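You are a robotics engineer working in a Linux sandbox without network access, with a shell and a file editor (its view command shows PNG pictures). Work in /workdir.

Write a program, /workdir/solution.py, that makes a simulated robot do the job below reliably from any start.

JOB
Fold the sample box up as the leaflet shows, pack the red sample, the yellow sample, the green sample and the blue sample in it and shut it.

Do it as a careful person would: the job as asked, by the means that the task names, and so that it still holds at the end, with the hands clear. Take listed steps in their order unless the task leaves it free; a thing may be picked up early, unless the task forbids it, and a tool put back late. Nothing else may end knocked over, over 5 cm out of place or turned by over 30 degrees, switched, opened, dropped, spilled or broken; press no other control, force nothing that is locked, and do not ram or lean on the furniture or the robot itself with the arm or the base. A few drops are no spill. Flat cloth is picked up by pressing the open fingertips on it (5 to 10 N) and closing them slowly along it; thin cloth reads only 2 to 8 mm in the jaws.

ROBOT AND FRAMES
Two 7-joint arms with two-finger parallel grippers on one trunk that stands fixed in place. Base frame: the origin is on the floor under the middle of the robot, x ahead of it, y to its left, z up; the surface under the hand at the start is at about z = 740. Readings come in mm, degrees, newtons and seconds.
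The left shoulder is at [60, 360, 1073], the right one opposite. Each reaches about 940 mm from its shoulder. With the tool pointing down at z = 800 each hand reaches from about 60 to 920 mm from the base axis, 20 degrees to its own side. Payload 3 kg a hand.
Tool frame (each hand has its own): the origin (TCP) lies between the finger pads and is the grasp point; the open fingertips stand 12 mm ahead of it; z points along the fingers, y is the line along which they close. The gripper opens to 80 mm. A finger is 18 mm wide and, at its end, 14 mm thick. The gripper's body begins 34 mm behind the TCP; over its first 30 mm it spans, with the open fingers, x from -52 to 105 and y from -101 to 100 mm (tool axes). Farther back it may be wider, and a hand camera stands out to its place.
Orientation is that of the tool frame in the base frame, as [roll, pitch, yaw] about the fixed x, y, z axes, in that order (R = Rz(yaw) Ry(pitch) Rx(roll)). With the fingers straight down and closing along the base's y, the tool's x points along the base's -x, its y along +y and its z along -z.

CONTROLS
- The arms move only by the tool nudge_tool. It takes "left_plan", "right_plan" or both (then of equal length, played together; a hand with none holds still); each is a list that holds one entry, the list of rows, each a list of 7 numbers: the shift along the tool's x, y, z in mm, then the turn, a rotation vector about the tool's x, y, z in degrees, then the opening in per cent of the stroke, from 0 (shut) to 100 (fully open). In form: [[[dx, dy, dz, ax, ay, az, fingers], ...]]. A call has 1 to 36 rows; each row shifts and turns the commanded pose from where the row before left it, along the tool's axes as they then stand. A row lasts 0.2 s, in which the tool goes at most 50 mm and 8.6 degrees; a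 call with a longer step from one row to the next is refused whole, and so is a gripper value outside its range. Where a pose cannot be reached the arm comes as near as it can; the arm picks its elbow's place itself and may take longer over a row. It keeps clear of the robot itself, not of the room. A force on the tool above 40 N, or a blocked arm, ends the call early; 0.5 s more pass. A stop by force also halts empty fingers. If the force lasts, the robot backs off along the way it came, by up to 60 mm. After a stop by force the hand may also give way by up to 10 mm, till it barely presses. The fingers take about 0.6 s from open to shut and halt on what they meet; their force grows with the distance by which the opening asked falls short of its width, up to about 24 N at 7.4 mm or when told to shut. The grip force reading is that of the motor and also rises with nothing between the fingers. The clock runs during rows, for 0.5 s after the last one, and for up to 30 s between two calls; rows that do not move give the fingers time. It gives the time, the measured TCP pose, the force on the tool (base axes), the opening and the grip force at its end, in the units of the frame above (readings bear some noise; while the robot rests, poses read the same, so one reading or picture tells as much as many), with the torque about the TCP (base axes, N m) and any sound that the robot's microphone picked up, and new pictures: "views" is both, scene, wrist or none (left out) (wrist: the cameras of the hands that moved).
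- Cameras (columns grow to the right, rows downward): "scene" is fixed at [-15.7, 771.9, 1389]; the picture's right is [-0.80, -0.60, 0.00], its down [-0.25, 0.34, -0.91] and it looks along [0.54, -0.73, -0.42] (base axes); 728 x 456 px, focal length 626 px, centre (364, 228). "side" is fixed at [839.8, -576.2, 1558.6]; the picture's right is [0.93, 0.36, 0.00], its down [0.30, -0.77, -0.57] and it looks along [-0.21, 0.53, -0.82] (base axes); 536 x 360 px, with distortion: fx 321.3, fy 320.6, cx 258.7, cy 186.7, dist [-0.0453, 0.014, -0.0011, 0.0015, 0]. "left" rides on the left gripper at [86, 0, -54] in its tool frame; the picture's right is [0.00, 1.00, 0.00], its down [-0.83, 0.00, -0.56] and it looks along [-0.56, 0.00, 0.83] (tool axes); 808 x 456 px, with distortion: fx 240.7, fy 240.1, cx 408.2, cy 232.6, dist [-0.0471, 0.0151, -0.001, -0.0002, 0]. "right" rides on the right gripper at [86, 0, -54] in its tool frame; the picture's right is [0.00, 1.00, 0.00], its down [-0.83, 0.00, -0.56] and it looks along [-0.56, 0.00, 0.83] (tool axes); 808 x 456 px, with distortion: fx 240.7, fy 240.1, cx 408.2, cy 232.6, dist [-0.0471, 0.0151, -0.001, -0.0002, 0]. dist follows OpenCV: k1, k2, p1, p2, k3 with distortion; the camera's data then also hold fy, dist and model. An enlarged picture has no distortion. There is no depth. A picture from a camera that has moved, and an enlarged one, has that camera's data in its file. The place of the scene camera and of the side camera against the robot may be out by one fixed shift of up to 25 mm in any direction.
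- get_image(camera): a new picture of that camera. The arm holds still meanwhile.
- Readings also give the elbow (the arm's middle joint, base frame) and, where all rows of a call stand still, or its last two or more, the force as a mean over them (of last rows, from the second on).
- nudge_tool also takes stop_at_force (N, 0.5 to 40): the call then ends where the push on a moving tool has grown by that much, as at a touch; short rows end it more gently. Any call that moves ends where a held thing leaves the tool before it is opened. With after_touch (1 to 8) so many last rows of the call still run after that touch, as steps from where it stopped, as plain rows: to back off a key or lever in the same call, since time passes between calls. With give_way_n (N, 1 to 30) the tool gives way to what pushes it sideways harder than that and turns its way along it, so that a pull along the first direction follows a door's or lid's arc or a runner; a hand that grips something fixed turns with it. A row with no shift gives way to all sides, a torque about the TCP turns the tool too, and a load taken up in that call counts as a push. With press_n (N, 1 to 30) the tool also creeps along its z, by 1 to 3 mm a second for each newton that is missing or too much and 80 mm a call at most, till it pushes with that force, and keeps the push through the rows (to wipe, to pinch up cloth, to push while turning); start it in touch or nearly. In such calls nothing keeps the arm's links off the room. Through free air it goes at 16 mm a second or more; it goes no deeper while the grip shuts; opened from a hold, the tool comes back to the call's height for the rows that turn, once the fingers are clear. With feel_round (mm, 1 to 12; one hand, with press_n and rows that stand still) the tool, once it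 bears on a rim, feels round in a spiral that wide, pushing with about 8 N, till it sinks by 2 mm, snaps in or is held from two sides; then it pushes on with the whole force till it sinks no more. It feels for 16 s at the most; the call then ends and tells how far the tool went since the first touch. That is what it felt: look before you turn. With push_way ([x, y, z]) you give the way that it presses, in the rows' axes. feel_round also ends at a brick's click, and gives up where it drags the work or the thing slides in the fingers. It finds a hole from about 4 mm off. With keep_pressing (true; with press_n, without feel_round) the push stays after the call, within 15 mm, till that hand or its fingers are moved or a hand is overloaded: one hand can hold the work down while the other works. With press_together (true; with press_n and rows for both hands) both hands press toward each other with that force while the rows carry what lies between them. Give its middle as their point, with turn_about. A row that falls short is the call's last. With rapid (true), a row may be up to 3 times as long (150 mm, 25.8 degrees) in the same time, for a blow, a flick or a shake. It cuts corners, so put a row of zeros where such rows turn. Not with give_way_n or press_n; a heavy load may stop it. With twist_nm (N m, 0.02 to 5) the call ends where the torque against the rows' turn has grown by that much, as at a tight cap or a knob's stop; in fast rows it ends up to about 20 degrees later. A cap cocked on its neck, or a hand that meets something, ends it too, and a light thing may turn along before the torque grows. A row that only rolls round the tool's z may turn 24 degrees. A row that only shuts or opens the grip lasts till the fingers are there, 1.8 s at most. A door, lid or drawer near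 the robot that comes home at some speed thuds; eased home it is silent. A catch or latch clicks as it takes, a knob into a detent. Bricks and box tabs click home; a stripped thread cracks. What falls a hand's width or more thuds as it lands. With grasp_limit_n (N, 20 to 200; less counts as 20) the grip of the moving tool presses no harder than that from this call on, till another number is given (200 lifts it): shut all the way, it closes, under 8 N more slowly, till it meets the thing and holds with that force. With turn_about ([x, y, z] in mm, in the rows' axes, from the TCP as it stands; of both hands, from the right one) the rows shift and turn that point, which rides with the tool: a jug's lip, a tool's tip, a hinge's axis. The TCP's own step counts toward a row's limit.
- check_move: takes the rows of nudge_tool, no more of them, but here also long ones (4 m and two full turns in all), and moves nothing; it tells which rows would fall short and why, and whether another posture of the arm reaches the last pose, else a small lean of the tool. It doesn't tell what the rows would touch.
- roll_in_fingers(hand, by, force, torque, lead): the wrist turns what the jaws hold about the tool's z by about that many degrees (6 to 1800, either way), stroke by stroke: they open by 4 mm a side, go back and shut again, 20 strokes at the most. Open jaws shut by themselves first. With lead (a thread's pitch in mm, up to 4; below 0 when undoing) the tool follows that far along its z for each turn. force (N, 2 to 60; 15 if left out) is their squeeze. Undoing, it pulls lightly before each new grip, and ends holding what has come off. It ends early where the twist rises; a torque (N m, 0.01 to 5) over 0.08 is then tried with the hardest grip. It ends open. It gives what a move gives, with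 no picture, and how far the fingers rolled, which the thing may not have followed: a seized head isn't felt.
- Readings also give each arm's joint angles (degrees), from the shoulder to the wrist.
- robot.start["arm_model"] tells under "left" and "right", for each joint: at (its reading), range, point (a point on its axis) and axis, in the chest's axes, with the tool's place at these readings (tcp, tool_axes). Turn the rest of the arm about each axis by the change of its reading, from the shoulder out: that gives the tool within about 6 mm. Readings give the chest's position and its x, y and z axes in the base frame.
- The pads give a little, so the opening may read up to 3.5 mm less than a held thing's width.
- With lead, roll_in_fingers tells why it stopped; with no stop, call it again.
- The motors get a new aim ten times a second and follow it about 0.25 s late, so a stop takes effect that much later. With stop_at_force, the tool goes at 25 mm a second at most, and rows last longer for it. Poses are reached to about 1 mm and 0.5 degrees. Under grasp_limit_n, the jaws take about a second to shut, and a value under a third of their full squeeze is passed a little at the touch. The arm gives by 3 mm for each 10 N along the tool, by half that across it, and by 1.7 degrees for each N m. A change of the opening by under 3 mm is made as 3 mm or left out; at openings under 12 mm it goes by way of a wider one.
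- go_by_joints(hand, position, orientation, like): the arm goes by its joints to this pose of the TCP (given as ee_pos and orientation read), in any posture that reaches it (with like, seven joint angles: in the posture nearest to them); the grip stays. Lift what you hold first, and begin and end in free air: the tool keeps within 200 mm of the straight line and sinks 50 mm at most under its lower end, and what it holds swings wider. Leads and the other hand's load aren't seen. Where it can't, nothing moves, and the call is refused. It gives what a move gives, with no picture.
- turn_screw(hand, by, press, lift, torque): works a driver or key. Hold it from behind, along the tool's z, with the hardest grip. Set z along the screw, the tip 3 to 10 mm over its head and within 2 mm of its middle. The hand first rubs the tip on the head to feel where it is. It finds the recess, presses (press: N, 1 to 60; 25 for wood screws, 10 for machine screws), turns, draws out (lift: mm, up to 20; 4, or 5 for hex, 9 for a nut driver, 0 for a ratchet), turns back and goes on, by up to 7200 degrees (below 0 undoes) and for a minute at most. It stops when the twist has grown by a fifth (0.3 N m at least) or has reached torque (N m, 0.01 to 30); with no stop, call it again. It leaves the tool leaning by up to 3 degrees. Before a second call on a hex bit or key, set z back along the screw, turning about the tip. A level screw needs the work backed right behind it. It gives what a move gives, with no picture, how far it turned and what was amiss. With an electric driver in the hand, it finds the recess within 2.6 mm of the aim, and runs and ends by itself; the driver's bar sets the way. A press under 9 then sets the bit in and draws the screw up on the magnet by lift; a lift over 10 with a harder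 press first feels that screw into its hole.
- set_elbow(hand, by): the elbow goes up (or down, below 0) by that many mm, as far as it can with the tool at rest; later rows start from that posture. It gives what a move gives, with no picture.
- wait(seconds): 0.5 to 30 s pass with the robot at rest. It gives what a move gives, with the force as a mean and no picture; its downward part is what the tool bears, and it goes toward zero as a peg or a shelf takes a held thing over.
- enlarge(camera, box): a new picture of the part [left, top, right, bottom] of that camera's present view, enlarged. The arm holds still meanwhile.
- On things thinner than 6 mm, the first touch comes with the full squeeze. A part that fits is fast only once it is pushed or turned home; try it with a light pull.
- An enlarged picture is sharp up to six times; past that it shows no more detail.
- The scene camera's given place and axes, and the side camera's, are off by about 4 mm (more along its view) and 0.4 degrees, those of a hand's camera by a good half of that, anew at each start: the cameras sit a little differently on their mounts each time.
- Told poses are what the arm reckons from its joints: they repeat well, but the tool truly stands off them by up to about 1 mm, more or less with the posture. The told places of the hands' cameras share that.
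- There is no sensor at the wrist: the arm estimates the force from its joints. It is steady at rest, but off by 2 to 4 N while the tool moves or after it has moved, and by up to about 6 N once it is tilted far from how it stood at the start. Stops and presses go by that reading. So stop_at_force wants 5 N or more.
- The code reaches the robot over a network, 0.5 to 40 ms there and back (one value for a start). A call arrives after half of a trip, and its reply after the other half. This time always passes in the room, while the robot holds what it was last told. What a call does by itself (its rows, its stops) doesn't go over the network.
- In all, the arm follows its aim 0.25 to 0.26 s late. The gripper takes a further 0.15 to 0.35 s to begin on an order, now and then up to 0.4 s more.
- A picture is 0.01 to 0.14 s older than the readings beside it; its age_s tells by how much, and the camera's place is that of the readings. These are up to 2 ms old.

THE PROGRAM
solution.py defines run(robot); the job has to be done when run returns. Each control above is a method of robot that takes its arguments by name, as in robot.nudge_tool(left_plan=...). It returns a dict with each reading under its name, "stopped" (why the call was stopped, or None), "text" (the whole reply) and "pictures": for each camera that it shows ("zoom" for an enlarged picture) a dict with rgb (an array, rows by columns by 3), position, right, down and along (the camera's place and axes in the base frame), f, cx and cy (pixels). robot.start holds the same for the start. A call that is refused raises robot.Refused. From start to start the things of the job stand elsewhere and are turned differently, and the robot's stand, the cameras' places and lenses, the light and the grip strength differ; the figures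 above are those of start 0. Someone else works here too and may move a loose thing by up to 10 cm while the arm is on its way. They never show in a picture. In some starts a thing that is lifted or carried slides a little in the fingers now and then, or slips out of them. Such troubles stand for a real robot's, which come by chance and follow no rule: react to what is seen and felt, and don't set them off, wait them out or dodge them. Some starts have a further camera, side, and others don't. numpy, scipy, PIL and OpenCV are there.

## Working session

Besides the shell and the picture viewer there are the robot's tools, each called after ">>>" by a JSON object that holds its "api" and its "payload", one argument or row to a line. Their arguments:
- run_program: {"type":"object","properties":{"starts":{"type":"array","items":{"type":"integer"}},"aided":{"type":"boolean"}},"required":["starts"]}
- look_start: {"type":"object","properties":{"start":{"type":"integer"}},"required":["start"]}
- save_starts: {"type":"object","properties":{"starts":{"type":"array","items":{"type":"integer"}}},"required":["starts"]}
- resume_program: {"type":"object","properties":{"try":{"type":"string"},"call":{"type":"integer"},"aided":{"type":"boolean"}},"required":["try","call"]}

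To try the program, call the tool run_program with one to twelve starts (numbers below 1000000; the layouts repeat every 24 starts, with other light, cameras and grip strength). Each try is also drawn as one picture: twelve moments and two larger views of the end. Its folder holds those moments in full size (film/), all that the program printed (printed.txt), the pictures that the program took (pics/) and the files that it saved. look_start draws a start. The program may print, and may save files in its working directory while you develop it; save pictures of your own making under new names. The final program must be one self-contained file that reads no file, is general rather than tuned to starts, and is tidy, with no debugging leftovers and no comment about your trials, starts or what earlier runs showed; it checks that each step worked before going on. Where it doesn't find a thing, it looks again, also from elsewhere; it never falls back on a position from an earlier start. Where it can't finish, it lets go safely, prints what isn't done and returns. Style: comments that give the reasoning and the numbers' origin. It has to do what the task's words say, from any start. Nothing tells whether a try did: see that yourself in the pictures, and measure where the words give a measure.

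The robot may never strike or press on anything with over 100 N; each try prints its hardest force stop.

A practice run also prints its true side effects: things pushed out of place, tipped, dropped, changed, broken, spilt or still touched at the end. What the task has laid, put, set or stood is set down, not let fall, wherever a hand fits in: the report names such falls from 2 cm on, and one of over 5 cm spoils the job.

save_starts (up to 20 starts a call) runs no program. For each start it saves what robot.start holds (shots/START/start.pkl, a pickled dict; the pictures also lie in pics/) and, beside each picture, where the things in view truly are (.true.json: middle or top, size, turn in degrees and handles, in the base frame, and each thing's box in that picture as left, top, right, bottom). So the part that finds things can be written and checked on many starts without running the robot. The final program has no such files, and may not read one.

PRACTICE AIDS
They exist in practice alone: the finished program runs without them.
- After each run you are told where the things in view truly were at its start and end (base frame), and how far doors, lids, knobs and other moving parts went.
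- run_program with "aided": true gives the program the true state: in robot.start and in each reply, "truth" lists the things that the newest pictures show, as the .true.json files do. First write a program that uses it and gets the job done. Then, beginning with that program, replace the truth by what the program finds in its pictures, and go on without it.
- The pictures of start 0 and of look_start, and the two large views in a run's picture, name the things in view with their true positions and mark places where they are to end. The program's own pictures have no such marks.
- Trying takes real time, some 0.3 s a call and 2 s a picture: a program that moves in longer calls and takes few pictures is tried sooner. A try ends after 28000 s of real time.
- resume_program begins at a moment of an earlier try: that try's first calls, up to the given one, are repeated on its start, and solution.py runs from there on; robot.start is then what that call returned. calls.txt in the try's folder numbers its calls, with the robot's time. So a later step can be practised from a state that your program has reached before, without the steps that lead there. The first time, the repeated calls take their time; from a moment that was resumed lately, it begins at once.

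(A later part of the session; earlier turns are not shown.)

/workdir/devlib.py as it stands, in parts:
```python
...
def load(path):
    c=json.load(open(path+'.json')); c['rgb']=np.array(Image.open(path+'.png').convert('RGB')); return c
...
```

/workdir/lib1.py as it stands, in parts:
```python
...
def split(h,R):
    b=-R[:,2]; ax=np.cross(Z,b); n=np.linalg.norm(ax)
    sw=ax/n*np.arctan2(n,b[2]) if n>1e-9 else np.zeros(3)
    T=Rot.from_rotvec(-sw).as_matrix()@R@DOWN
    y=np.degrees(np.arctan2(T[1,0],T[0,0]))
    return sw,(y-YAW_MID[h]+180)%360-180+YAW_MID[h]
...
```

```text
truly, parts that move: sample box right back ear turns from 90 (shut) to 0 (open) degrees: 0 at the start, -57.5 to 167.1 on the way, 89.4 at the end; sample box right lid wing turns from 90 (shut) to 0 (open) degrees: 0 at the start, 0 to 159.1 on the way, 94.5 at the end; sample box back wall turns from 90 (shut) to 0 (open) degrees: -0 at the start, -0.1 to 90.6 on the way, 87.4 at the end; sample box lid turns from 90 (shut) to 0 (open) degrees: -0 at the start, -3.3 to 94.6 on the way, 94.6 at the end; sample box right side turns from 90 (shut) to 0 (open) degrees: 0 at the start, -0.4 to 154.3 on the way, 90.3 at the end; sample box right front ear turns from 90 (shut) to 0 (open) degrees: -0 at the start, -57.6 to 152.6 on the way, 89.6 at the end; sample box lid flap turns from 90 (shut) to 0 (open) degrees: 0 at the start, 0 to 125.1 on the way, 85.1 at the end; sample box inner wall turns from 90 (shut) to 0 (open) degrees: 0 at the start, -0.5 to 106.7 on the way, 93.3 at the end
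The box is folded, packed and shut.

start 186: the program ran to its end; ended at 1417 s after 677 calls; force stops 0; side effects: none; picture: runs/100_start186/film.png
truly, at the start (base frame, mm): sample box middle [658.0, -235.0, 741.0], turned -168.0 degrees; red sample middle [591.0, 36.0, 755.0], turned -138.0 degrees; sample box inside top [658.0, -237.0, 743.0], turned -168.0 degrees; yellow sample middle [831.0, 70.0, 755.0], turned 68.0 degrees; green sample middle [641.0, 122.0, 755.0], turned -103.0 degrees; blue sample middle [699.0, -8.0, 755.0], turned -171.0 degrees; leaflet middle [737.0, 410.0, 873.0], turned -90.0 degrees; sample box right back ear middle [567.0, -351.0, 741.0], turned to 0.0 degrees (shut 90.0, open 0.0); sample box right side middle [547.0, -259.0, 741.0], turned to 0.0 degrees (shut 90.0, open 0.0); sample box right lid wing middle [596.0, -439.0, 741.0], turned to 0.0 degrees (shut 90.0, open 0.0); sample box back wall middle [678.0, -327.0, 741.0], turned to -0.0 degrees (shut 90.0, open 0.0); sample box right front ear middle [526.0, -165.0, 741.0], turned to -0.0 degrees (shut 90.0, open 0.0); piston needle middle [397.0, 260.0, 772.0], turned 90.0 degrees; sample box lid middle [697.0, -414.0, 741.0], turned to -0.0 degrees (shut 90.0, open 0.0); piston needle middle [397.0, 210.0, 772.0], turned 90.0 degrees; piston needle middle [397.0, 310.0, 772.0], turned 90.0 degrees
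truly, at the end (base frame, mm): sample box middle [600.0, -214.0, 741.0], turned 180.0 degrees; red sample middle [641.0, -238.0, 758.0], turned 179.0 degrees; sample box inside top [600.0, -216.0, 743.0], turned 180.0 degrees; yellow sample middle [639.0, -194.0, 758.0], turned 180.0 degrees; green sample middle [565.0, -239.0, 758.0], turned 180.0 degrees; blue sample middle [565.0, -195.0, 758.0], turned 180.0 degrees; sample box lid middle [600.0, -221.0, 784.0], turned to 94.3 degrees (shut 90.0, open 0.0); sample box back wall middle [600.0, -287.0, 764.0], turned to 87.4 degrees (shut 90.0, open 0.0); sample box right back ear middle [534.0, -282.0, 764.0], turned to 90.7 degrees (shut 90.0, open 0.0); sample box right lid wing middle [515.0, -219.0, 768.0], turned to 95.0 degrees (shut 90.0, open 0.0); sample box wall top middle [601.0, -146.0, 787.0], turned to 87.5 degrees (shut 90.0, open 0.0); sample box right side middle [509.0, -214.0, 764.0], turned to 90.4 degrees (shut 90.0, open 0.0); sample box left back ear middle [666.0, -283.0, 764.0], turned to 90.5 degrees (shut 90.0, open 0.0); sample box left lid wing middle [685.0, -219.0, 768.0], turned to 96.7 degrees (shut 90.0, open 0.0); sample box lid flap middle [601.0, -154.0, 764.0], turned to 85.4 degrees (shut 90.0, open 0.0); sample box inner wall middle [601.0, -150.0, 765.0], turned to 91.6 degrees (shut 90.0, open 0.0)
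truly, parts that move: sample box right back ear turns from 90 (shut) to 0 (open) degrees: 0 at the start, -64.1 to 167.7 on the way, 90.7 at the end; sample box right side turns from 90 (shut) to 0 (open) degrees: 0 at the start, -0.3 to 156.3 on the way, 90.4 at the end; sample box right lid wing turns from 90 (shut) to 0 (open) degrees: 0 at the start, 0 to 160 on the way, 95 at the end; sample box back wall turns from 90 (shut) to 0 (open) degrees: -0 at the start, -1.2 to 90.6 on the way, 87.4 at the end; sample box right front ear turns from 90 (shut) to 0 (open) degrees: -0 at the start, -64.1 to 153.7 on the way, 89.6 at the end; sample box lid turns from 90 (shut) to 0 (open) degrees: -0 at the start, -2.3 to 94.3 on the way, 94.3 at the end; sample box front wall turns from 90 (shut) to 0 (open) degrees: -0 at the start, -0 to 90.6 on the way, 89.4 at the end; sample box inner wall turns from 90 (shut) to 0 (open) degrees: 0 at the start, -0.6 to 108.3 on the way, 91.6 at the end
moving the yellow sample: the jaws are empty
The box is folded, packed and shut.

start 187: the program ran to its end; ended at 1436 s after 685 calls; force stops 0; side effects: none; picture: runs/100_start187/film.png
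truly, at the start (base frame, mm): sample box middle [735.0, -197.0, 741.0], turned -179.0 degrees; red sample middle [679.0, 60.0, 755.0], turned -126.0 degrees; sample box inside top [735.0, -198.0, 743.0], turned -179.0 degrees; yellow sample middle [595.0, 101.0, 755.0], turned -72.0 degrees; green sample middle [831.0, 22.0, 755.0], turned -108.0 degrees; blue sample middle [783.0, 117.0, 755.0], turned 85.0 degrees; sample box right back ear middle [622.0, -292.0, 741.0], turned to 0.0 degrees (shut 90.0, open 0.0); piston needle middle [447.0, 260.0, 772.0], turned 90.0 degrees; sample box right side middle [620.0, -198.0, 741.0], turned to 0.0 degrees (shut 90.0, open 0.0); sample box right lid wing middle [634.0, -384.0, 741.0], turned to 0.0 degrees (shut 90.0, open 0.0); piston needle middle [447.0, 310.0, 772.0], turned 90.0 degrees; sample box back wall middle [736.0, -291.0, 741.0], turned to -0.0 degrees (shut 90.0, open 0.0); valve spring middle [399.0, 260.0, 760.0], turned 90.0 degrees; piston needle middle [447.0, 360.0, 772.0], turned 90.0 degrees; sample box right front ear middle [619.0, -102.0, 741.0], turned to -0.0 degrees (shut 90.0, open 0.0); sample box lid middle [738.0, -380.0, 741.0], turned to -0.0 degrees (shut 90.0, open 0.0)
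truly, at the end (base frame, mm): sample box middle [621.0, -187.0, 741.0], turned -180.0 degrees; red sample middle [662.0, -213.0, 758.0], turned -180.0 degrees; sample box inside top [621.0, -188.0, 743.0], turned -180.0 degrees; yellow sample middle [655.0, -167.0, 758.0], turned 0.0 degrees; green sample middle [581.0, -213.0, 758.0], turned 0.0 degrees; blue sample middle [579.0, -165.0, 758.0], turned 0.0 degrees; sample box lid middle [621.0, -194.0, 784.0], turned to 94.8 degrees (shut 90.0, open 0.0); sample box back wall middle [621.0, -259.0, 764.0], turned to 87.4 degrees (shut 90.0, open 0.0); sample box right back ear middle [555.0, -255.0, 764.0], turned to 89.7 degrees (shut 90.0, open 0.0); sample box right lid wing middle [536.0, -192.0, 767.0], turned to 95.5 degrees (shut 90.0, open 0.0); sample box wall top middle [621.0, -118.0, 787.0], turned to 85.2 degrees (shut 90.0, open 0.0); sample box right side middle [530.0, -187.0, 764.0], turned to 90.1 degrees (shut 90.0, open 0.0); sample box left back ear middle [688.0, -255.0, 764.0], turned to 89.7 degrees (shut 90.0, open 0.0); sample box left lid wing middle [707.0, -191.0, 767.0], turned to 94.7 degrees (shut 90.0, open 0.0); sample box lid flap middle [621.0, -127.0, 763.0], turned to 84.8 degrees (shut 90.0, open 0.0); sample box inner wall middle [621.0, -122.0, 765.0], turned to 93.8 degrees (shut 90.0, open 0.0)
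truly, parts that move: sample box right back ear turns from 90 (shut) to 0 (open) degrees: 0 at the start, -51.4 to 166.7 on the way, 89.7 at the end; sample box right side turns from 90 (shut) to 0 (open) degrees: 0 at the start, -2 to 152.6 on the way, 90.1 at the end; sample box right lid wing turns from 90 (shut) to 0 (open) degrees: 0 at the start, 0 to 160.8 on the way, 95.5 at the end; sample box back wall turns from 90 (shut) to 0 (open) degrees: -0 at the start, -0.6 to 90.6 on the way, 87.4 at the end; sample box right front ear turns from 90 (shut) to 0 (open) degrees: -0 at the start, -51.4 to 155.5 on the way, 89.6 at the end; sample box lid turns from 90 (shut) to 0 (open) degrees: -0 at the start, -2.3 to 94.8 on the way, 94.8 at the end; sample box left back ear turns from 90 (shut) to 0 (open) degrees: 0 at the start, -36.5 to 165.8 on the way, 89.7 at the end; sample box left side turns from 90 (shut) to 0 (open) degrees: 0 at the start, 0 to 148.7 on the way, 89.8 at the end
The box is folded, packed and shut.

start 188: the program ran to its end; ended at 1562 s after 757 calls; force stops 1, the hardest at 40 N; side effects: none; picture: runs/100_start188/film.png
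truly, at the start (base frame, mm): sample box middle [707.0, -303.0, 741.0], turned 176.0 degrees; red sample middle [565.0, -110.0, 755.0], turned -170.0 degrees; sample box inside top [706.0, -305.0, 743.0], turned 176.0 degrees; yellow sample middle [817.0, -70.0, 755.0], turned 14.0 degrees; green sample middle [649.0, -30.0, 755.0], turned -170.0 degrees; blue sample middle [753.0, 34.0, 755.0], turned -39.0 degrees; piston needle middle [397.0, 110.0, 772.0], turned 90.0 degrees; piston needle middle [397.0, 160.0, 772.0], turned 90.0 degrees; valve spring middle [349.0, 110.0, 760.0], turned 90.0 degrees; piston needle middle [397.0, 210.0, 772.0], turned 90.0 degrees; valve spring middle [349.0, 160.0, 760.0], turned 90.0 degrees; needle stand middle [373.0, 160.0, 757.0], turned -90.0 degrees; valve spring middle [349.0, 210.0, 760.0], turned 90.0 degrees; sample box right back ear middle [586.0, -388.0, 741.0], turned to 0.0 degrees (shut 90.0, open 0.0); sample box right side middle [593.0, -294.0, 741.0], turned to 0.0 degrees (shut 90.0, open 0.0); blue bonnet middle [413.0, 290.0, 770.0], turned 90.0 degrees
truly, at the end (base frame, mm): sample box middle [601.0, -229.0, 741.0], turned -180.0 degrees; red sample middle [638.0, -252.0, 758.0], turned 180.0 degrees; sample box inside top [601.0, -231.0, 743.0], turned -180.0 degrees; yellow sample middle [643.0, -206.0, 758.0], turned 0.0 degrees; green sample middle [565.0, -252.0, 758.0], turned -180.0 degrees; blue sample middle [562.0, -207.0, 758.0], turned 0.0 degrees; sample box lid middle [601.0, -236.0, 785.0], turned to 94.2 degrees (shut 90.0, open 0.0); sample box back wall middle [601.0, -302.0, 764.0], turned to 87.3 degrees (shut 90.0, open 0.0); sample box right back ear middle [535.0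, -298.0, 764.0], turned to 89.6 degrees (shut 90.0, open 0.0); sample box right lid wing middle [515.0, -234.0, 768.0], turned to 94.5 degrees (shut 90.0, open 0.0); sample box wall top middle [601.0, -161.0, 787.0], turned to 86.1 degrees (shut 90.0, open 0.0); sample box right side middle [510.0, -229.0, 764.0], turned to 90.6 degrees (shut 90.0, open 0.0); sample box left back ear middle [667.0, -297.0, 764.0], turned to 89.4 degrees (shut 90.0, open 0.0); sample box left lid wing middle [686.0, -234.0, 768.0], turned to 96.5 degrees (shut 90.0, open 0.0); sample box lid flap middle [601.0, -169.0, 765.0], turned to 85.4 degrees (shut 90.0, open 0.0); sample box inner wall middle [601.0, -164.0, 765.0], turned to 93.0 degrees (shut 90.0, open 0.0)
truly, parts that move: sample box right back ear turns from 90 (shut) to 0 (open) degrees: 0 at the start, -56.5 to 168.2 on the way, 89.6 at the end; sample box right side turns from 90 (shut) to 0 (open) degrees: 0 at the start, 0 to 153.9 on the way, 90.6 at the end; sample box right front ear turns from 90 (shut) to 0 (open) degrees: -0 at the start, -56.6 to 153.5 on the way, 89.6 at the end; sample box back wall turns from 90 (shut) to 0 (open) degrees: -0 at the start, -0.4 to 90.6 on the way, 87.3 at the end; sample box lid turns from 90 (shut) to 0 (open) degrees: -0 at the start, -4.8 to 94.2 on the way, 94.2 at the end; sample box left back ear turns from 90 (shut) to 0 (open) degrees: 0 at the start, -56.4 to 167 on the way, 89.4 at the end; sample box front wall turns from 90 (shut) to 0 (open) degrees: -0 at the start, -0 to 90.7 on the way, 89.4 at the end; sample box left side turns from 90 (shut) to 0 (open) degrees: 0 at the start, 0 to 154.1 on the way, 90.6 at the end
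raising the front wall: stopped in row 10 (right hand): the force on the tool passed its limit at 40 N (the readings are from after the stop); the commanded pose is now the measured one
The box is folded, packed and shut.

start 189: the program ran to its end; ended at 1440 s after 684 calls; force stops 0; side effects: none; picture: runs/100_start189/film.png
truly, at the start (base frame, mm): sample box middle [618.0, -189.0, 741.0], turned -173.0 degrees; red sample middle [558.0, 70.0, 755.0], turned 85.0 degrees; sample box inside top [618.0, -191.0, 743.0], turned -173.0 degrees; yellow sample middle [729.0, 37.0, 755.0], turned -155.0 degrees; green sample middle [649.0, 97.0, 755.0], turned 86.0 degrees; blue sample middle [807.0, 133.0, 755.0], turned -180.0 degrees; sample box back wall middle [629.0, -283.0, 741.0], turned to -0.0 degrees (shut 90.0, open 0.0); sample box right back ear middle [516.0, -295.0, 741.0], turned to 0.0 degrees (shut 90.0, open 0.0); sample box lid middle [640.0, -371.0, 741.0], turned to -0.0 degrees (shut 90.0, open 0.0); sample box right side middle [505.0, -202.0, 741.0], turned to 0.0 degrees (shut 90.0, open 0.0); sample box right lid wing middle [537.0, -386.0, 741.0], turned to 0.0 degrees (shut 90.0, open 0.0); sample box left back ear middle [742.0, -269.0, 741.0], turned to 0.0 degrees (shut 90.0, open 0.0); sample box left lid wing middle [743.0, -362.0, 741.0], turned to 0.0 degrees (shut 90.0, open 0.0); sample box left side middle [732.0, -176.0, 741.0], turned to 0.0 degrees (shut 90.0, open 0.0); sample box lid flap middle [650.0, -455.0, 741.0], turned to 0.0 degrees (shut 90.0, open 0.0); sample box front wall middle [607.0, -95.0, 741.0], turned to -0.0 degrees (shut 90.0, open 0.0)
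truly, at the end (base frame, mm): sample box middle [599.0, -178.0, 741.0], turned -180.0 degrees; red sample middle [639.0, -203.0, 758.0], turned 0.0 degrees; sample box inside top [599.0, -180.0, 743.0], turned -180.0 degrees; yellow sample middle [635.0, -157.0, 758.0], turned -179.0 degrees; green sample middle [565.0, -207.0, 758.0], turned 2.0 degrees; blue sample middle [561.0, -158.0, 758.0], turned -179.0 degrees; sample box lid middle [599.0, -185.0, 785.0], turned to 93.8 degrees (shut 90.0, open 0.0); sample box back wall middle [599.0, -251.0, 764.0], turned to 87.3 degrees (shut 90.0, open 0.0); sample box right back ear middle [534.0, -247.0, 764.0], turned to 89.5 degrees (shut 90.0, open 0.0); sample box right lid wing middle [514.0, -183.0, 768.0], turned to 94.6 degrees (shut 90.0, open 0.0); sample box wall top middle [599.0, -110.0, 787.0], turned to 86.6 degrees (shut 90.0, open 0.0); sample box right side middle [508.0, -179.0, 764.0], turned to 90.4 degrees (shut 90.0, open 0.0); sample box left back ear middle [665.0, -247.0, 764.0], turned to 89.4 degrees (shut 90.0, open 0.0); sample box left lid wing middle [685.0, -183.0, 768.0], turned to 96.2 degrees (shut 90.0, open 0.0); sample box lid flap middle [599.0, -118.0, 766.0], turned to 85.8 degrees (shut 90.0, open 0.0); sample box inner wall middle [599.0, -114.0, 765.0], turned to 92.5 degrees (shut 90.0, open 0.0)
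truly, parts that move: sample box back wall turns from 90 (shut) to 0 (open) degrees: -0 at the start, -0.1 to 90.6 on the way, 87.3 at the end; sample box right back ear turns from 90 (shut) to 0 (open) degrees: 0 at the start, -59.9 to 166.6 on the way, 89.5 at the end; sample box lid turns from 90 (shut) to 0 (open) degrees: -0 at the start, -2.5 to 93.8 on the way, 93.8 at the end; sample box right side turns from 90 (shut) to 0 (open) degrees: 0 at the start, -1.5 to 155 on the way, 90.4 at the end; sample box right lid wing turns from 90 (shut) to 0 (open) degrees: 0 at the start, 0 to 159.3 on the way, 94.6 at the end; sample box left back ear turns from 90 (shut) to 0 (open) degrees: 0 at the start, -68 to 168.8 on the way, 89.4 at the end; sample box left lid wing turns from 90 (shut) to 0 (open) degrees: 0 at the start, 0 to 162 on the way, 96.2 at the end; sample box left side turns from 90 (shut) to 0 (open) degrees: 0 at the start, 0 to 157.6 on the way, 90.4 at the end
raising a side: the finger has slipped off the card's edge
moving the yellow sample: it is not in the jaws
The box is folded, packed and shut.

start 190: the program ran to its end; ended at 1444 s after 657 calls; force stops 0; side effects: none; picture: runs/100_start190/film.png
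truly, at the start (base frame, mm): sample box middle [701.0, -83.0, 741.0], turned -178.0 degrees; red sample middle [676.0, 169.0, 755.0], turned -54.0 degrees; sample box inside top [701.0, -84.0, 743.0], turned -178.0 degrees; yellow sample middle [572.0, 238.0, 755.0], turned 141.0 degrees; green sample middle [559.0, 108.0, 755.0], turned 69.0 degrees; blue sample middle [786.0, 134.0, 755.0], turned 18.0 degrees; sample box right back ear middle [590.0, -180.0, 741.0], turned to 0.0 degrees (shut 90.0, open 0.0); sample box back wall middle [704.0, -177.0, 741.0], turned to -0.0 degrees (shut 90.0, open 0.0); sample box right side middle [587.0, -86.0, 741.0], turned to 0.0 degrees (shut 90.0, open 0.0); sample box right lid wing middle [603.0, -272.0, 741.0], turned to 0.0 degrees (shut 90.0, open 0.0); sample box lid middle [707.0, -266.0, 741.0], turned to -0.0 degrees (shut 90.0, open 0.0); piston needle middle [397.0, 310.0, 772.0], turned 90.0 degrees; sample box right front ear middle [584.0, 11.0, 741.0], turned to -0.0 degrees (shut 90.0, open 0.0); piston needle middle [397.0, 360.0, 772.0], turned 90.0 degrees; sample box lid flap middle [709.0, -350.0, 741.0], turned to 0.0 degrees (shut 90.0, open 0.0); sample box left back ear middle [818.0, -173.0, 741.0], turned to 0.0 degrees (shut 90.0, open 0.0)
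truly, at the end (base frame, mm): sample box middle [602.0, -147.0, 741.0], turned -180.0 degrees; red sample middle [643.0, -172.0, 758.0], turned 0.0 degrees; sample box inside top [602.0, -149.0, 743.0], turned -180.0 degrees; yellow sample middle [643.0, -124.0, 758.0], turned -180.0 degrees; green sample middle [565.0, -174.0, 758.0], turned 0.0 degrees; blue sample middle [566.0, -125.0, 758.0], turned 0.0 degrees; sample box lid middle [602.0, -154.0, 784.0], turned to 94.4 degrees (shut 90.0, open 0.0); sample box back wall middle [603.0, -219.0, 764.0], turned to 87.4 degrees (shut 90.0, open 0.0); sample box right back ear middle [537.0, -216.0, 764.0], turned to 89.6 degrees (shut 90.0, open 0.0); sample box right lid wing middle [517.0, -152.0, 767.0], turned to 94.5 degrees (shut 90.0, open 0.0); sample box wall top middle [602.0, -78.0, 787.0], turned to 86.4 degrees (shut 90.0, open 0.0); sample box left back ear middle [669.0, -215.0, 764.0], turned to 89.4 degrees (shut 90.0, open 0.0); sample box right side middle [511.0, -147.0, 764.0], turned to 90.5 degrees (shut 90.0, open 0.0); sample box left lid wing middle [688.0, -151.0, 767.0], turned to 96.0 degrees (shut 90.0, open 0.0); sample box lid flap middle [602.0, -87.0, 764.0], turned to 85.2 degrees (shut 90.0, open 0.0); sample box inner wall middle [602.0, -82.0, 765.0], turned to 92.7 degrees (shut 90.0, open 0.0)
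truly, parts that move: sample box right back ear turns from 90 (shut) to 0 (open) degrees: 0 at the start, -51.9 to 167.6 on the way, 89.6 at the end; sample box back wall turns from 90 (shut) to 0 (open) degrees: -0 at the start, -0.9 to 90.6 on the way, 87.4 at the end; sample box right side turns from 90 (shut) to 0 (open) degrees: 0 at the start, -0.1 to 152.7 on the way, 90.5 at the end; sample box right lid wing turns from 90 (shut) to 0 (open) degrees: 0 at the start, 0 to 159.3 on the way, 94.5 at the end; sample box lid turns from 90 (shut) to 0 (open) degrees: -0 at the start, -5.5 to 94.4 on the way, 94.4 at the end; sample box right front ear turns from 90 (shut) to 0 (open) degrees: -0 at the start, -52 to 154.9 on the way, 89.6 at the end; sample box lid flap turns from 90 (shut) to 0 (open) degrees: 0 at the start, 0 to 126.9 on the way, 85.2 at the end; sample box left back ear turns from 90 (shut) to 0 (open) degrees: 0 at the start, -58.9 to 166.3 on the way, 89.4 at the end
The box is folded, packed and shut.

start 191: the program ran to its end; ended at 1491 s after 698 calls; force stops 0; side effects: none; picture: runs/100_start191/film.png
truly, at the start (base frame, mm): sample box middle [671.0, -198.0, 741.0], turned -174.0 degrees; red sample middle [742.0, 179.0, 755.0], turned 96.0 degrees; sample box inside top [671.0, -199.0, 743.0], turned -174.0 degrees; yellow sample middle [668.0, 96.0, 755.0], turned 117.0 degrees; green sample middle [585.0, 175.0, 755.0], turned -126.0 degrees; blue sample middle [727.0, 21.0, 755.0], turned -7.0 degrees; sample box right back ear middle [567.0, -303.0, 741.0], turned to 0.0 degrees (shut 90.0, open 0.0); sample box back wall middle [681.0, -291.0, 741.0], turned to -0.0 degrees (shut 90.0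, open 0.0); sample box right side middle [558.0, -209.0, 741.0], turned to 0.0 degrees (shut 90.0, open 0.0); sample box right lid wing middle [587.0, -393.0, 741.0], turned to 0.0 degrees (shut 90.0, open 0.0); sample box lid middle [690.0, -380.0, 741.0], turned to -0.0 degrees (shut 90.0, open 0.0); piston needle middle [397.0, 260.0, 772.0], turned 90.0 degrees; piston needle middle [397.0, 310.0, 772.0], turned 90.0 degrees; sample box left back ear middle [794.0, -279.0, 741.0], turned to 0.0 degrees (shut 90.0, open 0.0); sample box right front ear middle [548.0, -113.0, 741.0], turned to -0.0 degrees (shut 90.0, open 0.0); sample box front wall middle [661.0, -104.0, 741.0], turned to -0.0 degrees (shut 90.0, open 0.0)
truly, at the end (base frame, mm): sample box middle [600.0, -179.0, 741.0], turned 180.0 degrees; red sample middle [642.0, -202.0, 758.0], turned 0.0 degrees; sample box inside top [600.0, -181.0, 743.0], turned 180.0 degrees; yellow sample middle [635.0, -157.0, 758.0], turned 180.0 degrees; green sample middle [562.0, -208.0, 758.0], turned 178.0 degrees; blue sample middle [558.0, -160.0, 758.0], turned 0.0 degrees; sample box lid middle [600.0, -186.0, 785.0], turned to 94.2 degrees (shut 90.0, open 0.0); sample box back wall middle [599.0, -252.0, 764.0], turned to 87.4 degrees (shut 90.0, open 0.0); sample box right back ear middle [534.0, -247.0, 764.0], turned to 89.6 degrees (shut 90.0, open 0.0); sample box right lid wing middle [514.0, -183.0, 768.0], turned to 95.5 degrees (shut 90.0, open 0.0); sample box wall top middle [600.0, -111.0, 787.0], turned to 86.1 degrees (shut 90.0, open 0.0); sample box left back ear middle [666.0, -247.0, 764.0], turned to 90.6 degrees (shut 90.0, open 0.0); sample box right side middle [508.0, -179.0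, 764.0], turned to 90.6 degrees (shut 90.0, open 0.0); sample box left lid wing middle [685.0, -184.0, 768.0], turned to 96.6 degrees (shut 90.0, open 0.0); sample box lid flap middle [600.0, -119.0, 764.0], turned to 85.4 degrees (shut 90.0, open 0.0); sample box inner wall middle [600.0, -114.0, 765.0], turned to 93.0 degrees (shut 90.0, open 0.0)
truly, parts that move: sample box right back ear turns from 90 (shut) to 0 (open) degrees: 0 at the start, -59.8 to 163.9 on the way, 89.6 at the end; sample box back wall turns from 90 (shut) to 0 (open) degrees: -0 at the start, -0.6 to 90.7 on the way, 87.4 at the end; sample box right side turns from 90 (shut) to 0 (open) degrees: 0 at the start, -2.2 to 154.9 on the way, 90.6 at the end; sample box right lid wing turns from 90 (shut) to 0 (open) degrees: 0 at the start, 0 to 160.7 on the way, 95.5 at the end; sample box lid turns from 90 (shut) to 0 (open) degrees: -0 at the start, -3.2 to 94.2 on the way, 94.2 at the end; sample box left back ear turns from 90 (shut) to 0 (open) degrees: 0 at the start, -40.7 to 169.8 on the way, 90.6 at the end; sample box right front ear turns from 90 (shut) to 0 (open) degrees: -0 at the start, -59.8 to 151 on the way, 89.6 at the end; sample box front wall turns from 90 (shut) to 0 (open) degrees: -0 at the start, -0 to 90.9 on the way, 89.4 at the end
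raising a side: the finger has slipped off the card's edge
The box is folded, packed and shut.
```

```bash
cd /workdir; python3 - <<'E'
import glob,cv2,numpy as np,json,os
ds=sorted(glob.glob('runs/099_start*')+glob.glob('runs/100_start*'))
def sheet(pick,name):
    T=[]
    for d in ds:
        p=sorted(glob.glob(d+'/pics/*_right.png'),key=lambda f:int(os.path.basename(f).split('_')[0]))
        im=cv2.imread(pick(p))[20:290,250:570]
        im=cv2.resize(im,(260,220),interpolation=cv2.INTER_AREA)
        cv2.putText(im,d[-3:],(4,18),0,0.6,(0,0,255),2); T.append(im)
    cv2.imwrite(name,np.vstack([np.hstack(T[i:i+6]) for i in range(0,24,6)]))
sheet(lambda p:p[-1],'v/end_final.png')
sheet(lambda p:p[-3],'v/open_final.png')
E
ls runs/099_start170/pics | tail -50 | tr '\n' ' '; awk '$2>1260 && $2<1345' runs/099_start170/calls.txt | tr '\n' ';'
```

```text
714_right.json 714_right.png 722_right.json 722_right.png 724_right.json 724_right.png 730_right.json 730_right.png 737_right.json 737_right.png 741_right.json 741_right.png 743_right.json 743_right.png 751_right.json 751_right.png 753_right.json 753_right.png 761_right.json 761_right.png 763_right.json 763_right.png 771_right.json 771_right.png 773_right.json 773_right.png 784_right.json 784_right.png 793_right.json 793_right.png 795_right.json 795_right.png 801_right.json 801_right.png 807_right.json 807_right.png 811_right.json 811_right.png 813_right.json 813_right.png 817_right.json 817_right.png 819_right.json 819_right.png 822_left.json 822_left.png 849_right.json 849_right.png 851_right.json 851_right.png 614 1260.9 s nudge_tool;615 1263.0 s nudge_tool;616 1265.2 s nudge_tool;617 1265.2 s get_image;618 1266.2 s nudge_tool;619 1269.6 s nudge_tool;620 1271.6 s nudge_tool;621 1273.3 s go_by_joints;622 1273.3 s get_image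;623 1276.7 s nudge_tool;624 1276.7 s get_image;625 1280.3 s nudge_tool;626 1283.1 s nudge_tool;627 1283.1 s check_move;628 1283.8 s nudge_tool;629 1284.8 s nudge_tool;630 1287.0 s nudge_tool;631 1288.0 s nudge_tool;632 1288.0 s get_image;633 1289.4 s nudge_tool;634 1289.4 s get_image;635 1291.6 s nudge_tool;636 1294.3 s nudge_tool;637 1296.0 s nudge_tool;638 1298.2 s nudge_tool;639 1301.9 s nudge_tool;640 1301.9 s get_image;641 1303.0 s nudge_tool;642 1306.8 s nudge_tool;643 1307.7 s nudge_tool;644 1309.4 s nudge_tool;645 1311.8 s nudge_tool;646 1313.2 s nudge_tool;647 1315.0 s nudge_tool;648 1315.0 s get_image;649 1316.1 s nudge_tool;650 1320.0 s nudge_tool;651 1325.7 s nudge_tool;652 1325.7 s get_image;653 1329.1 s nudge_tool;654 1329.2 s get_image;655 1333.5 s nudge_tool;656 1336.2 s nudge_tool;657 1336.2 s check_move;658 1337.0 s nudge_tool;659 1337.9 s nudge_tool;660 1341.4 s nudge_tool;661 1342.3 s nudge_tool;662 1342.3 s get_image;663 1343.7 s nudge_tool;664 1343.8 s get_image;
```

View /workdir/v/end_final.png

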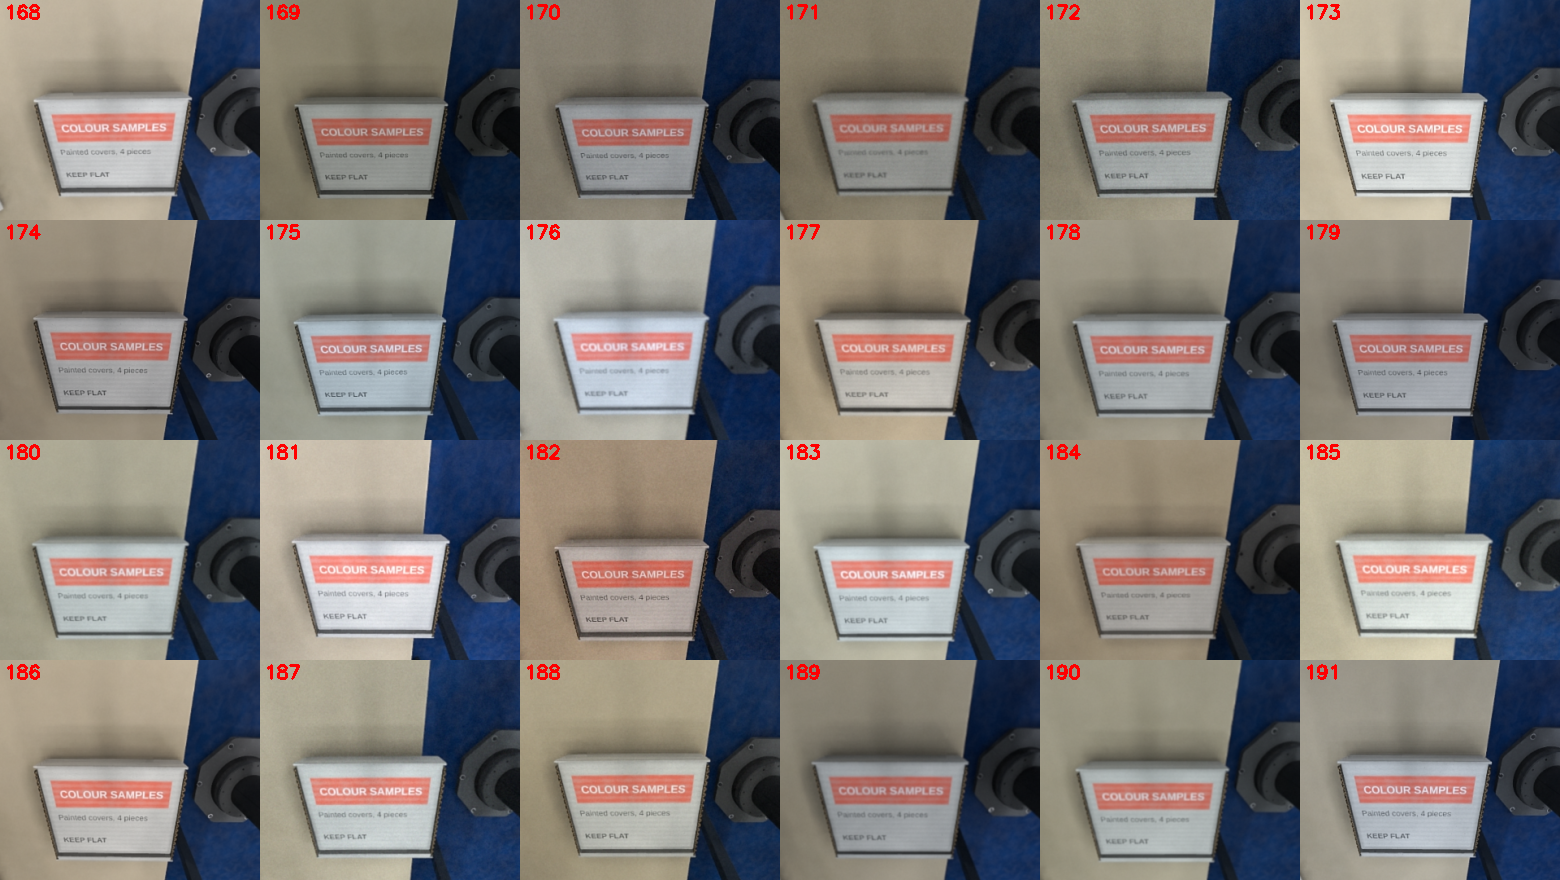

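View /workdir/v/open_final.png

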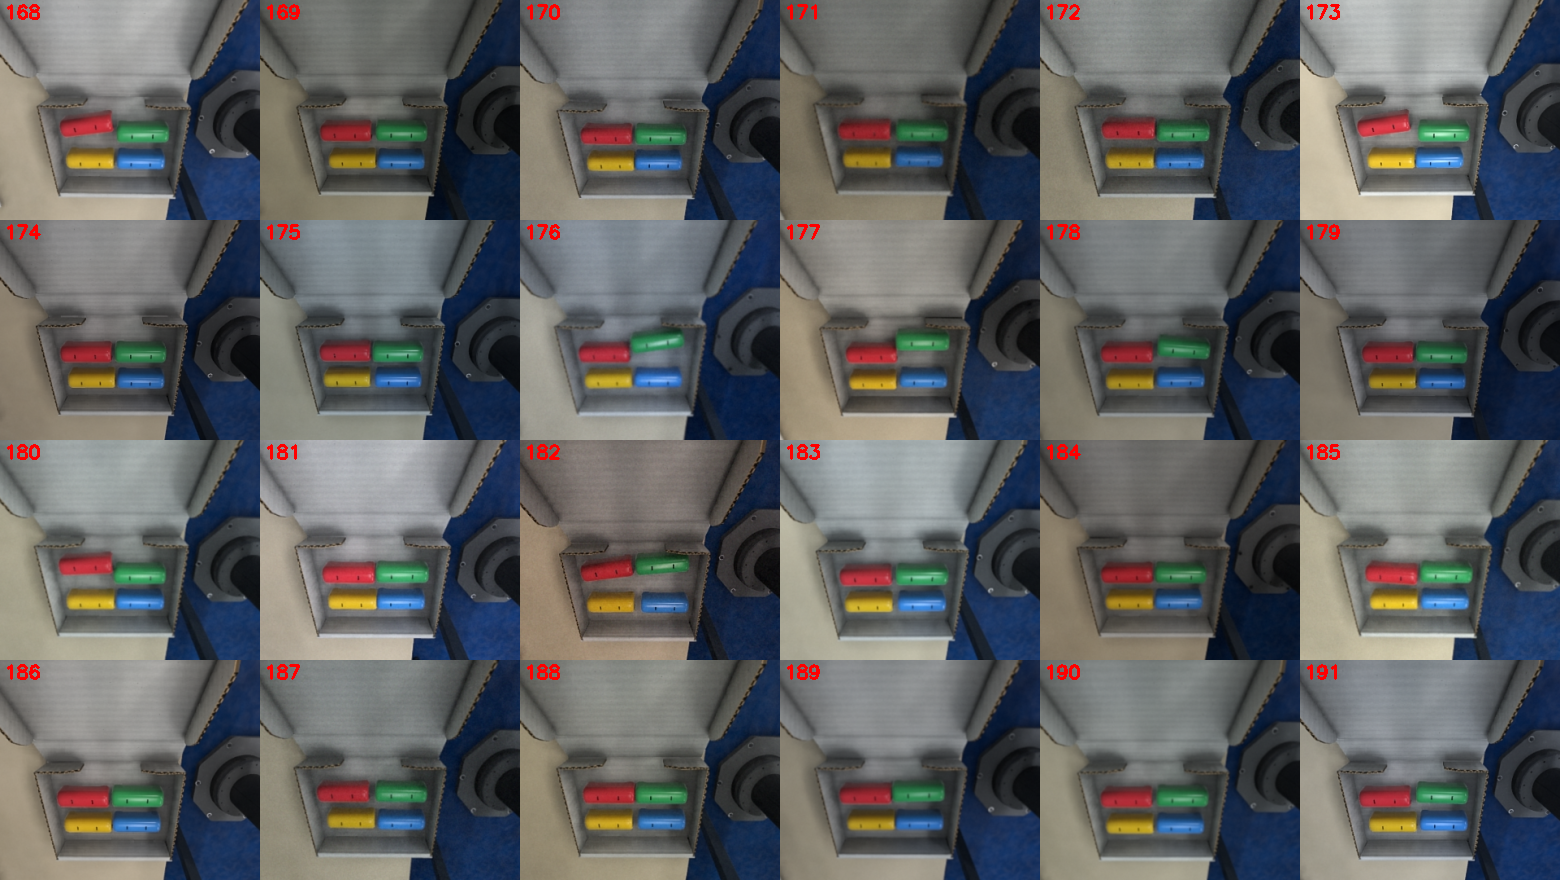

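```bash
cd /workdir; cat runs/099_start170/pics/714_right.json | head -c 600; echo; python3 - <<'E'
import glob,os,json
for d in ('099_start170','099_start178','100_start186','100_start189'):
    p=sorted(glob.glob(f'runs/{d}/pics/*.json'),key=lambda f:int(os.path.basename(f).split('_')[0]))
    p=[f for f in p if 'true' not in f]
    calls=[l.split() for l in open(f'runs/{d}/calls.txt')]
    g=[c for c in calls if c[3]=='get_image']
    p=[f for f in p if not os.path.basename(f).startswith('000')]
    print(d,len(p),len(g))
    out=[]
    for f,c in list(zip(p,g))[-48:]:
        j=json.load(open(f)); out.append(f"{os.path.basename(f)[:5]}@{float(c[1]):.0f}({j['position'][0]:.0f},{j['position'][1]:.0f},{j['position'][2]:.0f})")
    print(' '.join(out))
E
```

```text
{"position": [580.4, -365.1, 1024.0], "right": [-1.0, 0.0031, -0.0002], "down": [0.0025, 0.8295, 0.5585], "along": [0.0018, 0.5585, -0.8295], "f": 240.7, "cx": 408.2, "cy": 232.6, "fy": 240.1, "dist": [-0.0471, 0.0151, -0.001, -0.0002, 0], "model": "radial", "age_s": 0.096}
099_start170 135 135
581_l@1104(494,-166,902) 600_r@1149(494,-278,1024) 602_r@1152(580,-363,1025) 612_r@1166(596,-63,913) 614_r@1167(595,-64,848) 625_r@1189(489,-93,871) 633_r@1195(485,-104,944) 635_r@1196(485,-103,880) 641_r@1208(552,-252,894) 647_r@1219(552,-252,904) 651_r@1226(495,-278,1024) 654_r@1229(580,-364,1024) 662_r@1241(537,8,944) 664_r@1243(537,8,879) 670_r@1254(553,-208,893) 676_r@1265(552,-207,904) 681_r@1273(493,-277,1024) 683_r@1277(579,-364,1024) 691_r@1288(789,-205,944) 693_r@1289(789,-205,880) 700_r@1302(647,-253,894) 708_r@1315(648,-313,944) 712_r@1326(496,-279,1024) 714_r@1329(580,-365,1024) 722_r@1342(486,-249,961) 724_r@1344(485,-249,896) 730_r@1353(488,-252,908) 737_r@1364(488,-252,917) 741_r@1370(496,-278,1025) 743_r@1374(582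,-363,1024) 751_r@1390(740,-122,910) 753_r@1392(740,-122,846) 761_r@1402(745,-92,910) 763_r@1404(745,-92,845) 771_r@1412(712,-74,892) 773_r@1413(711,-73,827) 784_r@1436(756,-143,855) 793_r@1442(754,-110,945) 795_r@1444(754,-110,879) 801_r@1456(476,-210,894) 807_r@1467(476,-208,904) 811_r@1473(494,-279,1024) 813_r@1476(580,-365,1024) 817_r@1485(494,-280,1023) 819_r@1489(580,-366,1024) 822_l@1498(594,-55,829) 849_r@1557(494,-280,1022) 851_r@1560(580,-366,1023)
099_start178 114 114
460_r@858(586,-336,1024) 463_l@872(598,-88,893) 469_r@879(520,-467,925) 482_r@910(500,-251,983) 484_r@913(587,-337,985) 488_l@925(597,-88,891) 493_r@932(710,-464,925) 505_r@964(500,-254,984) 507_r@968(589,-338,985) 511_l@979(600,-88,893) 516_r@986(504,-469,926) 529_r@1021(501,-256,984) 531_r@1024(587,-341,984) 535_l@1035(495,-138,905) 553_r@1080(494,-243,1024) 555_r@1083(580,-328,1024) 565_r@1095(577,-26,943) 567_r@1096(578,-26,878) 573_r@1108(553,-219,894) 579_r@1119(553,-220,904) 583_r@1125(494,-248,1023) 585_r@1128(581,-333,1024) 593_r@1138(848,-69,958) 595_r@1140(849,-68,894) 602_r@1151(712,-175,908) 608_r@1162(713,-175,918) 612_r@1172(495,-246,1025) 614_r@1175(581,-332,1025) 622_r@1188(674,-5,915) 624_r@1189(674,-5,850) 637_r@1212(534,-65,912) 645_r@1221(694,-17,929) 647_r@1223(694,-17,864) 653_r@1236(655,-220,878) 659_r@1247(656,-221,888) 663_r@1257(496,-247,1024) 665_r@1260(582,-332,1024) 675_l@1278(785,-19,929) 677_l@1279(786,-19,864) 683_l@1290(651,-179,879) 689_l@1301(652,-179,889) 693_r@1310(495,-249,1025) 695_r@1313(582,-334,1025) 699_r@1321(496,-248,1025) 701_r@1325(582,-333,1025) 704_l@1334(596,-27,828) 731_r@1393(497,-249,1023) 733_r@1397(583,-334,1023)
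100_start186 116 116
466_l@885(601,-98,891) 471_r@892(514,-486,924) 483_r@922(496,-270,981) 485_r@926(582,-357,982) 489_l@938(601,-100,893) 494_r@946(704,-486,923) 507_r@980(495,-271,982) 510_r@984(581,-356,984) 513_l@995(602,-100,892) 518_r@1002(494,-486,924) 530_r@1035(496,-272,982) 533_r@1039(580,-359,982) 536_l@1050(497,-149,903) 555_r@1095(492,-265,1023) 557_r@1099(578,-351,1024) 566_r@1114(527,-25,943) 568_r@1115(526,-24,878) 574_r@1126(550,-238,894) 580_r@1137(551,-237,903) 584_r@1143(492,-265,1023) 586_r@1147(578,-351,1023) 595_l@1165(889,47,976) 597_l@1166(889,46,911) 608_l@1189(710,127,930) 616_r@1201(626,63,943) 618_r@1202(625,62,878) 624_r@1214(551,-196,893) 630_r@1221(551,-196,884) 635_r@1228(550,-256,944) 639_r@1234(493,-266,1024) 641_r@1238(579,-351,1024) 649_r@1251(621,36,943) 651_r@1252(620,36,878) 657_r@1265(474,-239,895) 663_r@1277(474,-240,903) 668_r@1283(490,-267,1023) 670_r@1286(577,-352,1023) 678_r@1299(610,-24,944) 680_r@1300(610,-24,879) 686_r@1311(473,-196,893) 692_r@1323(473,-196,903) 696_r@1330(492,-266,1024) 698_r@1333(578,-352,1023) 702_r@1342(492,-266,1023) 704_r@1346(578,-351,1023) 708_l@1356(602,-38,827) 734_r@1414(493,-266,1022) 736_r@1417(579,-351,1022)
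100_start189 119 119
488_r@938(499,-229,984) 490_r@942(584,-315,984) 494_l@953(599,-66,892) 499_r@960(708,-444,925) 511_r@993(500,-229,984) 513_r@996(586,-314,984) 517_l@1007(600,-68,892) 522_r@1015(500,-444,925) 534_r@1049(500,-229,984) 536_r@1052(585,-315,984) 540_l@1064(495,-116,903) 558_r@1110(495,-220,1024) 560_r@1113(580,-307,1024) 570_r@1128(555,-13,944) 572_r@1130(555,-12,879) 578_r@1142(554,-195,894) 584_r@1153(553,-196,904) 588_r@1158(493,-224,1024) 590_r@1162(579,-310,1024) 598_l@1177(648,-6,945) 600_l@1178(647,-7,880) 609_l@1191(646,57,945) 613_r@1198(495,-224,1024) 615_r@1201(580,-310,1024) 623_r@1216(760,52,944) 625_r@1217(760,52,879) 631_r@1229(724,-154,894) 637_r@1240(722,-154,904) 642_r@1251(493,-225,1024) 644_r@1254(579,-310,1024) 652_r@1269(646,12,944) 654_r@1270(646,12,879) 660_r@1282(477,-198,895) 666_r@1294(476,-200,903) 670_r@1299(495,-225,1024) 672_r@1303(581,-311,1024) 681_l@1316(708,133,929) 683_l@1317(709,133,864) 689_l@1329(464,-156,880) 694_l@1336(462,-157,859) 700_l@1346(462,-157,889) 704_r@1354(494,-224,1025) 706_r@1357(579,-310,1024) 710_r@1366(494,-225,1024) 712_r@1369(580,-310,1024) 715_l@1379(596,-6,827) 742_r@1436(495,-226,1022) 744_r@1440(581,-310,1022)
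```

```bash
cd /workdir; python3 - <<'E'
import glob,cv2,numpy as np
rows=[('099_start170',[700,708,714,724,730,743]),('099_start170',[753,763,773,784,795,807]),('099_start178',[624,637,645,647,653,659]),('100_start186',[595,597,608,616,618,624]),('100_start189',[598,600,609,615,625,631])]
R=[]
for d,ns in rows:
    T=[]
    for n in ns:
        im=cv2.imread(glob.glob(f'runs/{d}/pics/{n:03d}_*.png')[0])[:,150:660]
        im=cv2.resize(im,(280,250),interpolation=cv2.INTER_AREA); cv2.putText(im,f'{d[-3:]}:{n}',(4,18),0,0.6,(0,0,255),2); T.append(im)
    R.append(np.hstack(T))
cv2.imwrite('v/incidents_final.png',np.vstack(R))
E
awk '$2>1410 && $2<1446' runs/099_start170/calls.txt | tr '\n' ';'
```

```text
708 1411.0 s nudge_tool;709 1411.9 s nudge_tool;710 1412.0 s get_image;711 1413.3 s nudge_tool;712 1413.4 s get_image;713 1416.5 s nudge_tool;714 1419.3 s nudge_tool;715 1421.0 s nudge_tool;716 1422.3 s nudge_tool;717 1426.1 s nudge_tool;718 1426.8 s nudge_tool;719 1429.9 s nudge_tool;720 1431.5 s nudge_tool;721 1433.6 s nudge_tool;722 1435.7 s nudge_tool;723 1435.8 s get_image;724 1437.0 s nudge_tool;725 1437.9 s nudge_tool;726 1437.9 s check_move;727 1438.7 s nudge_tool;728 1439.6 s nudge_tool;729 1441.3 s nudge_tool;730 1442.2 s nudge_tool;731 1442.2 s get_image;732 1443.6 s nudge_tool;733 1443.7 s get_image;734 1445.3 s nudge_tool;
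```

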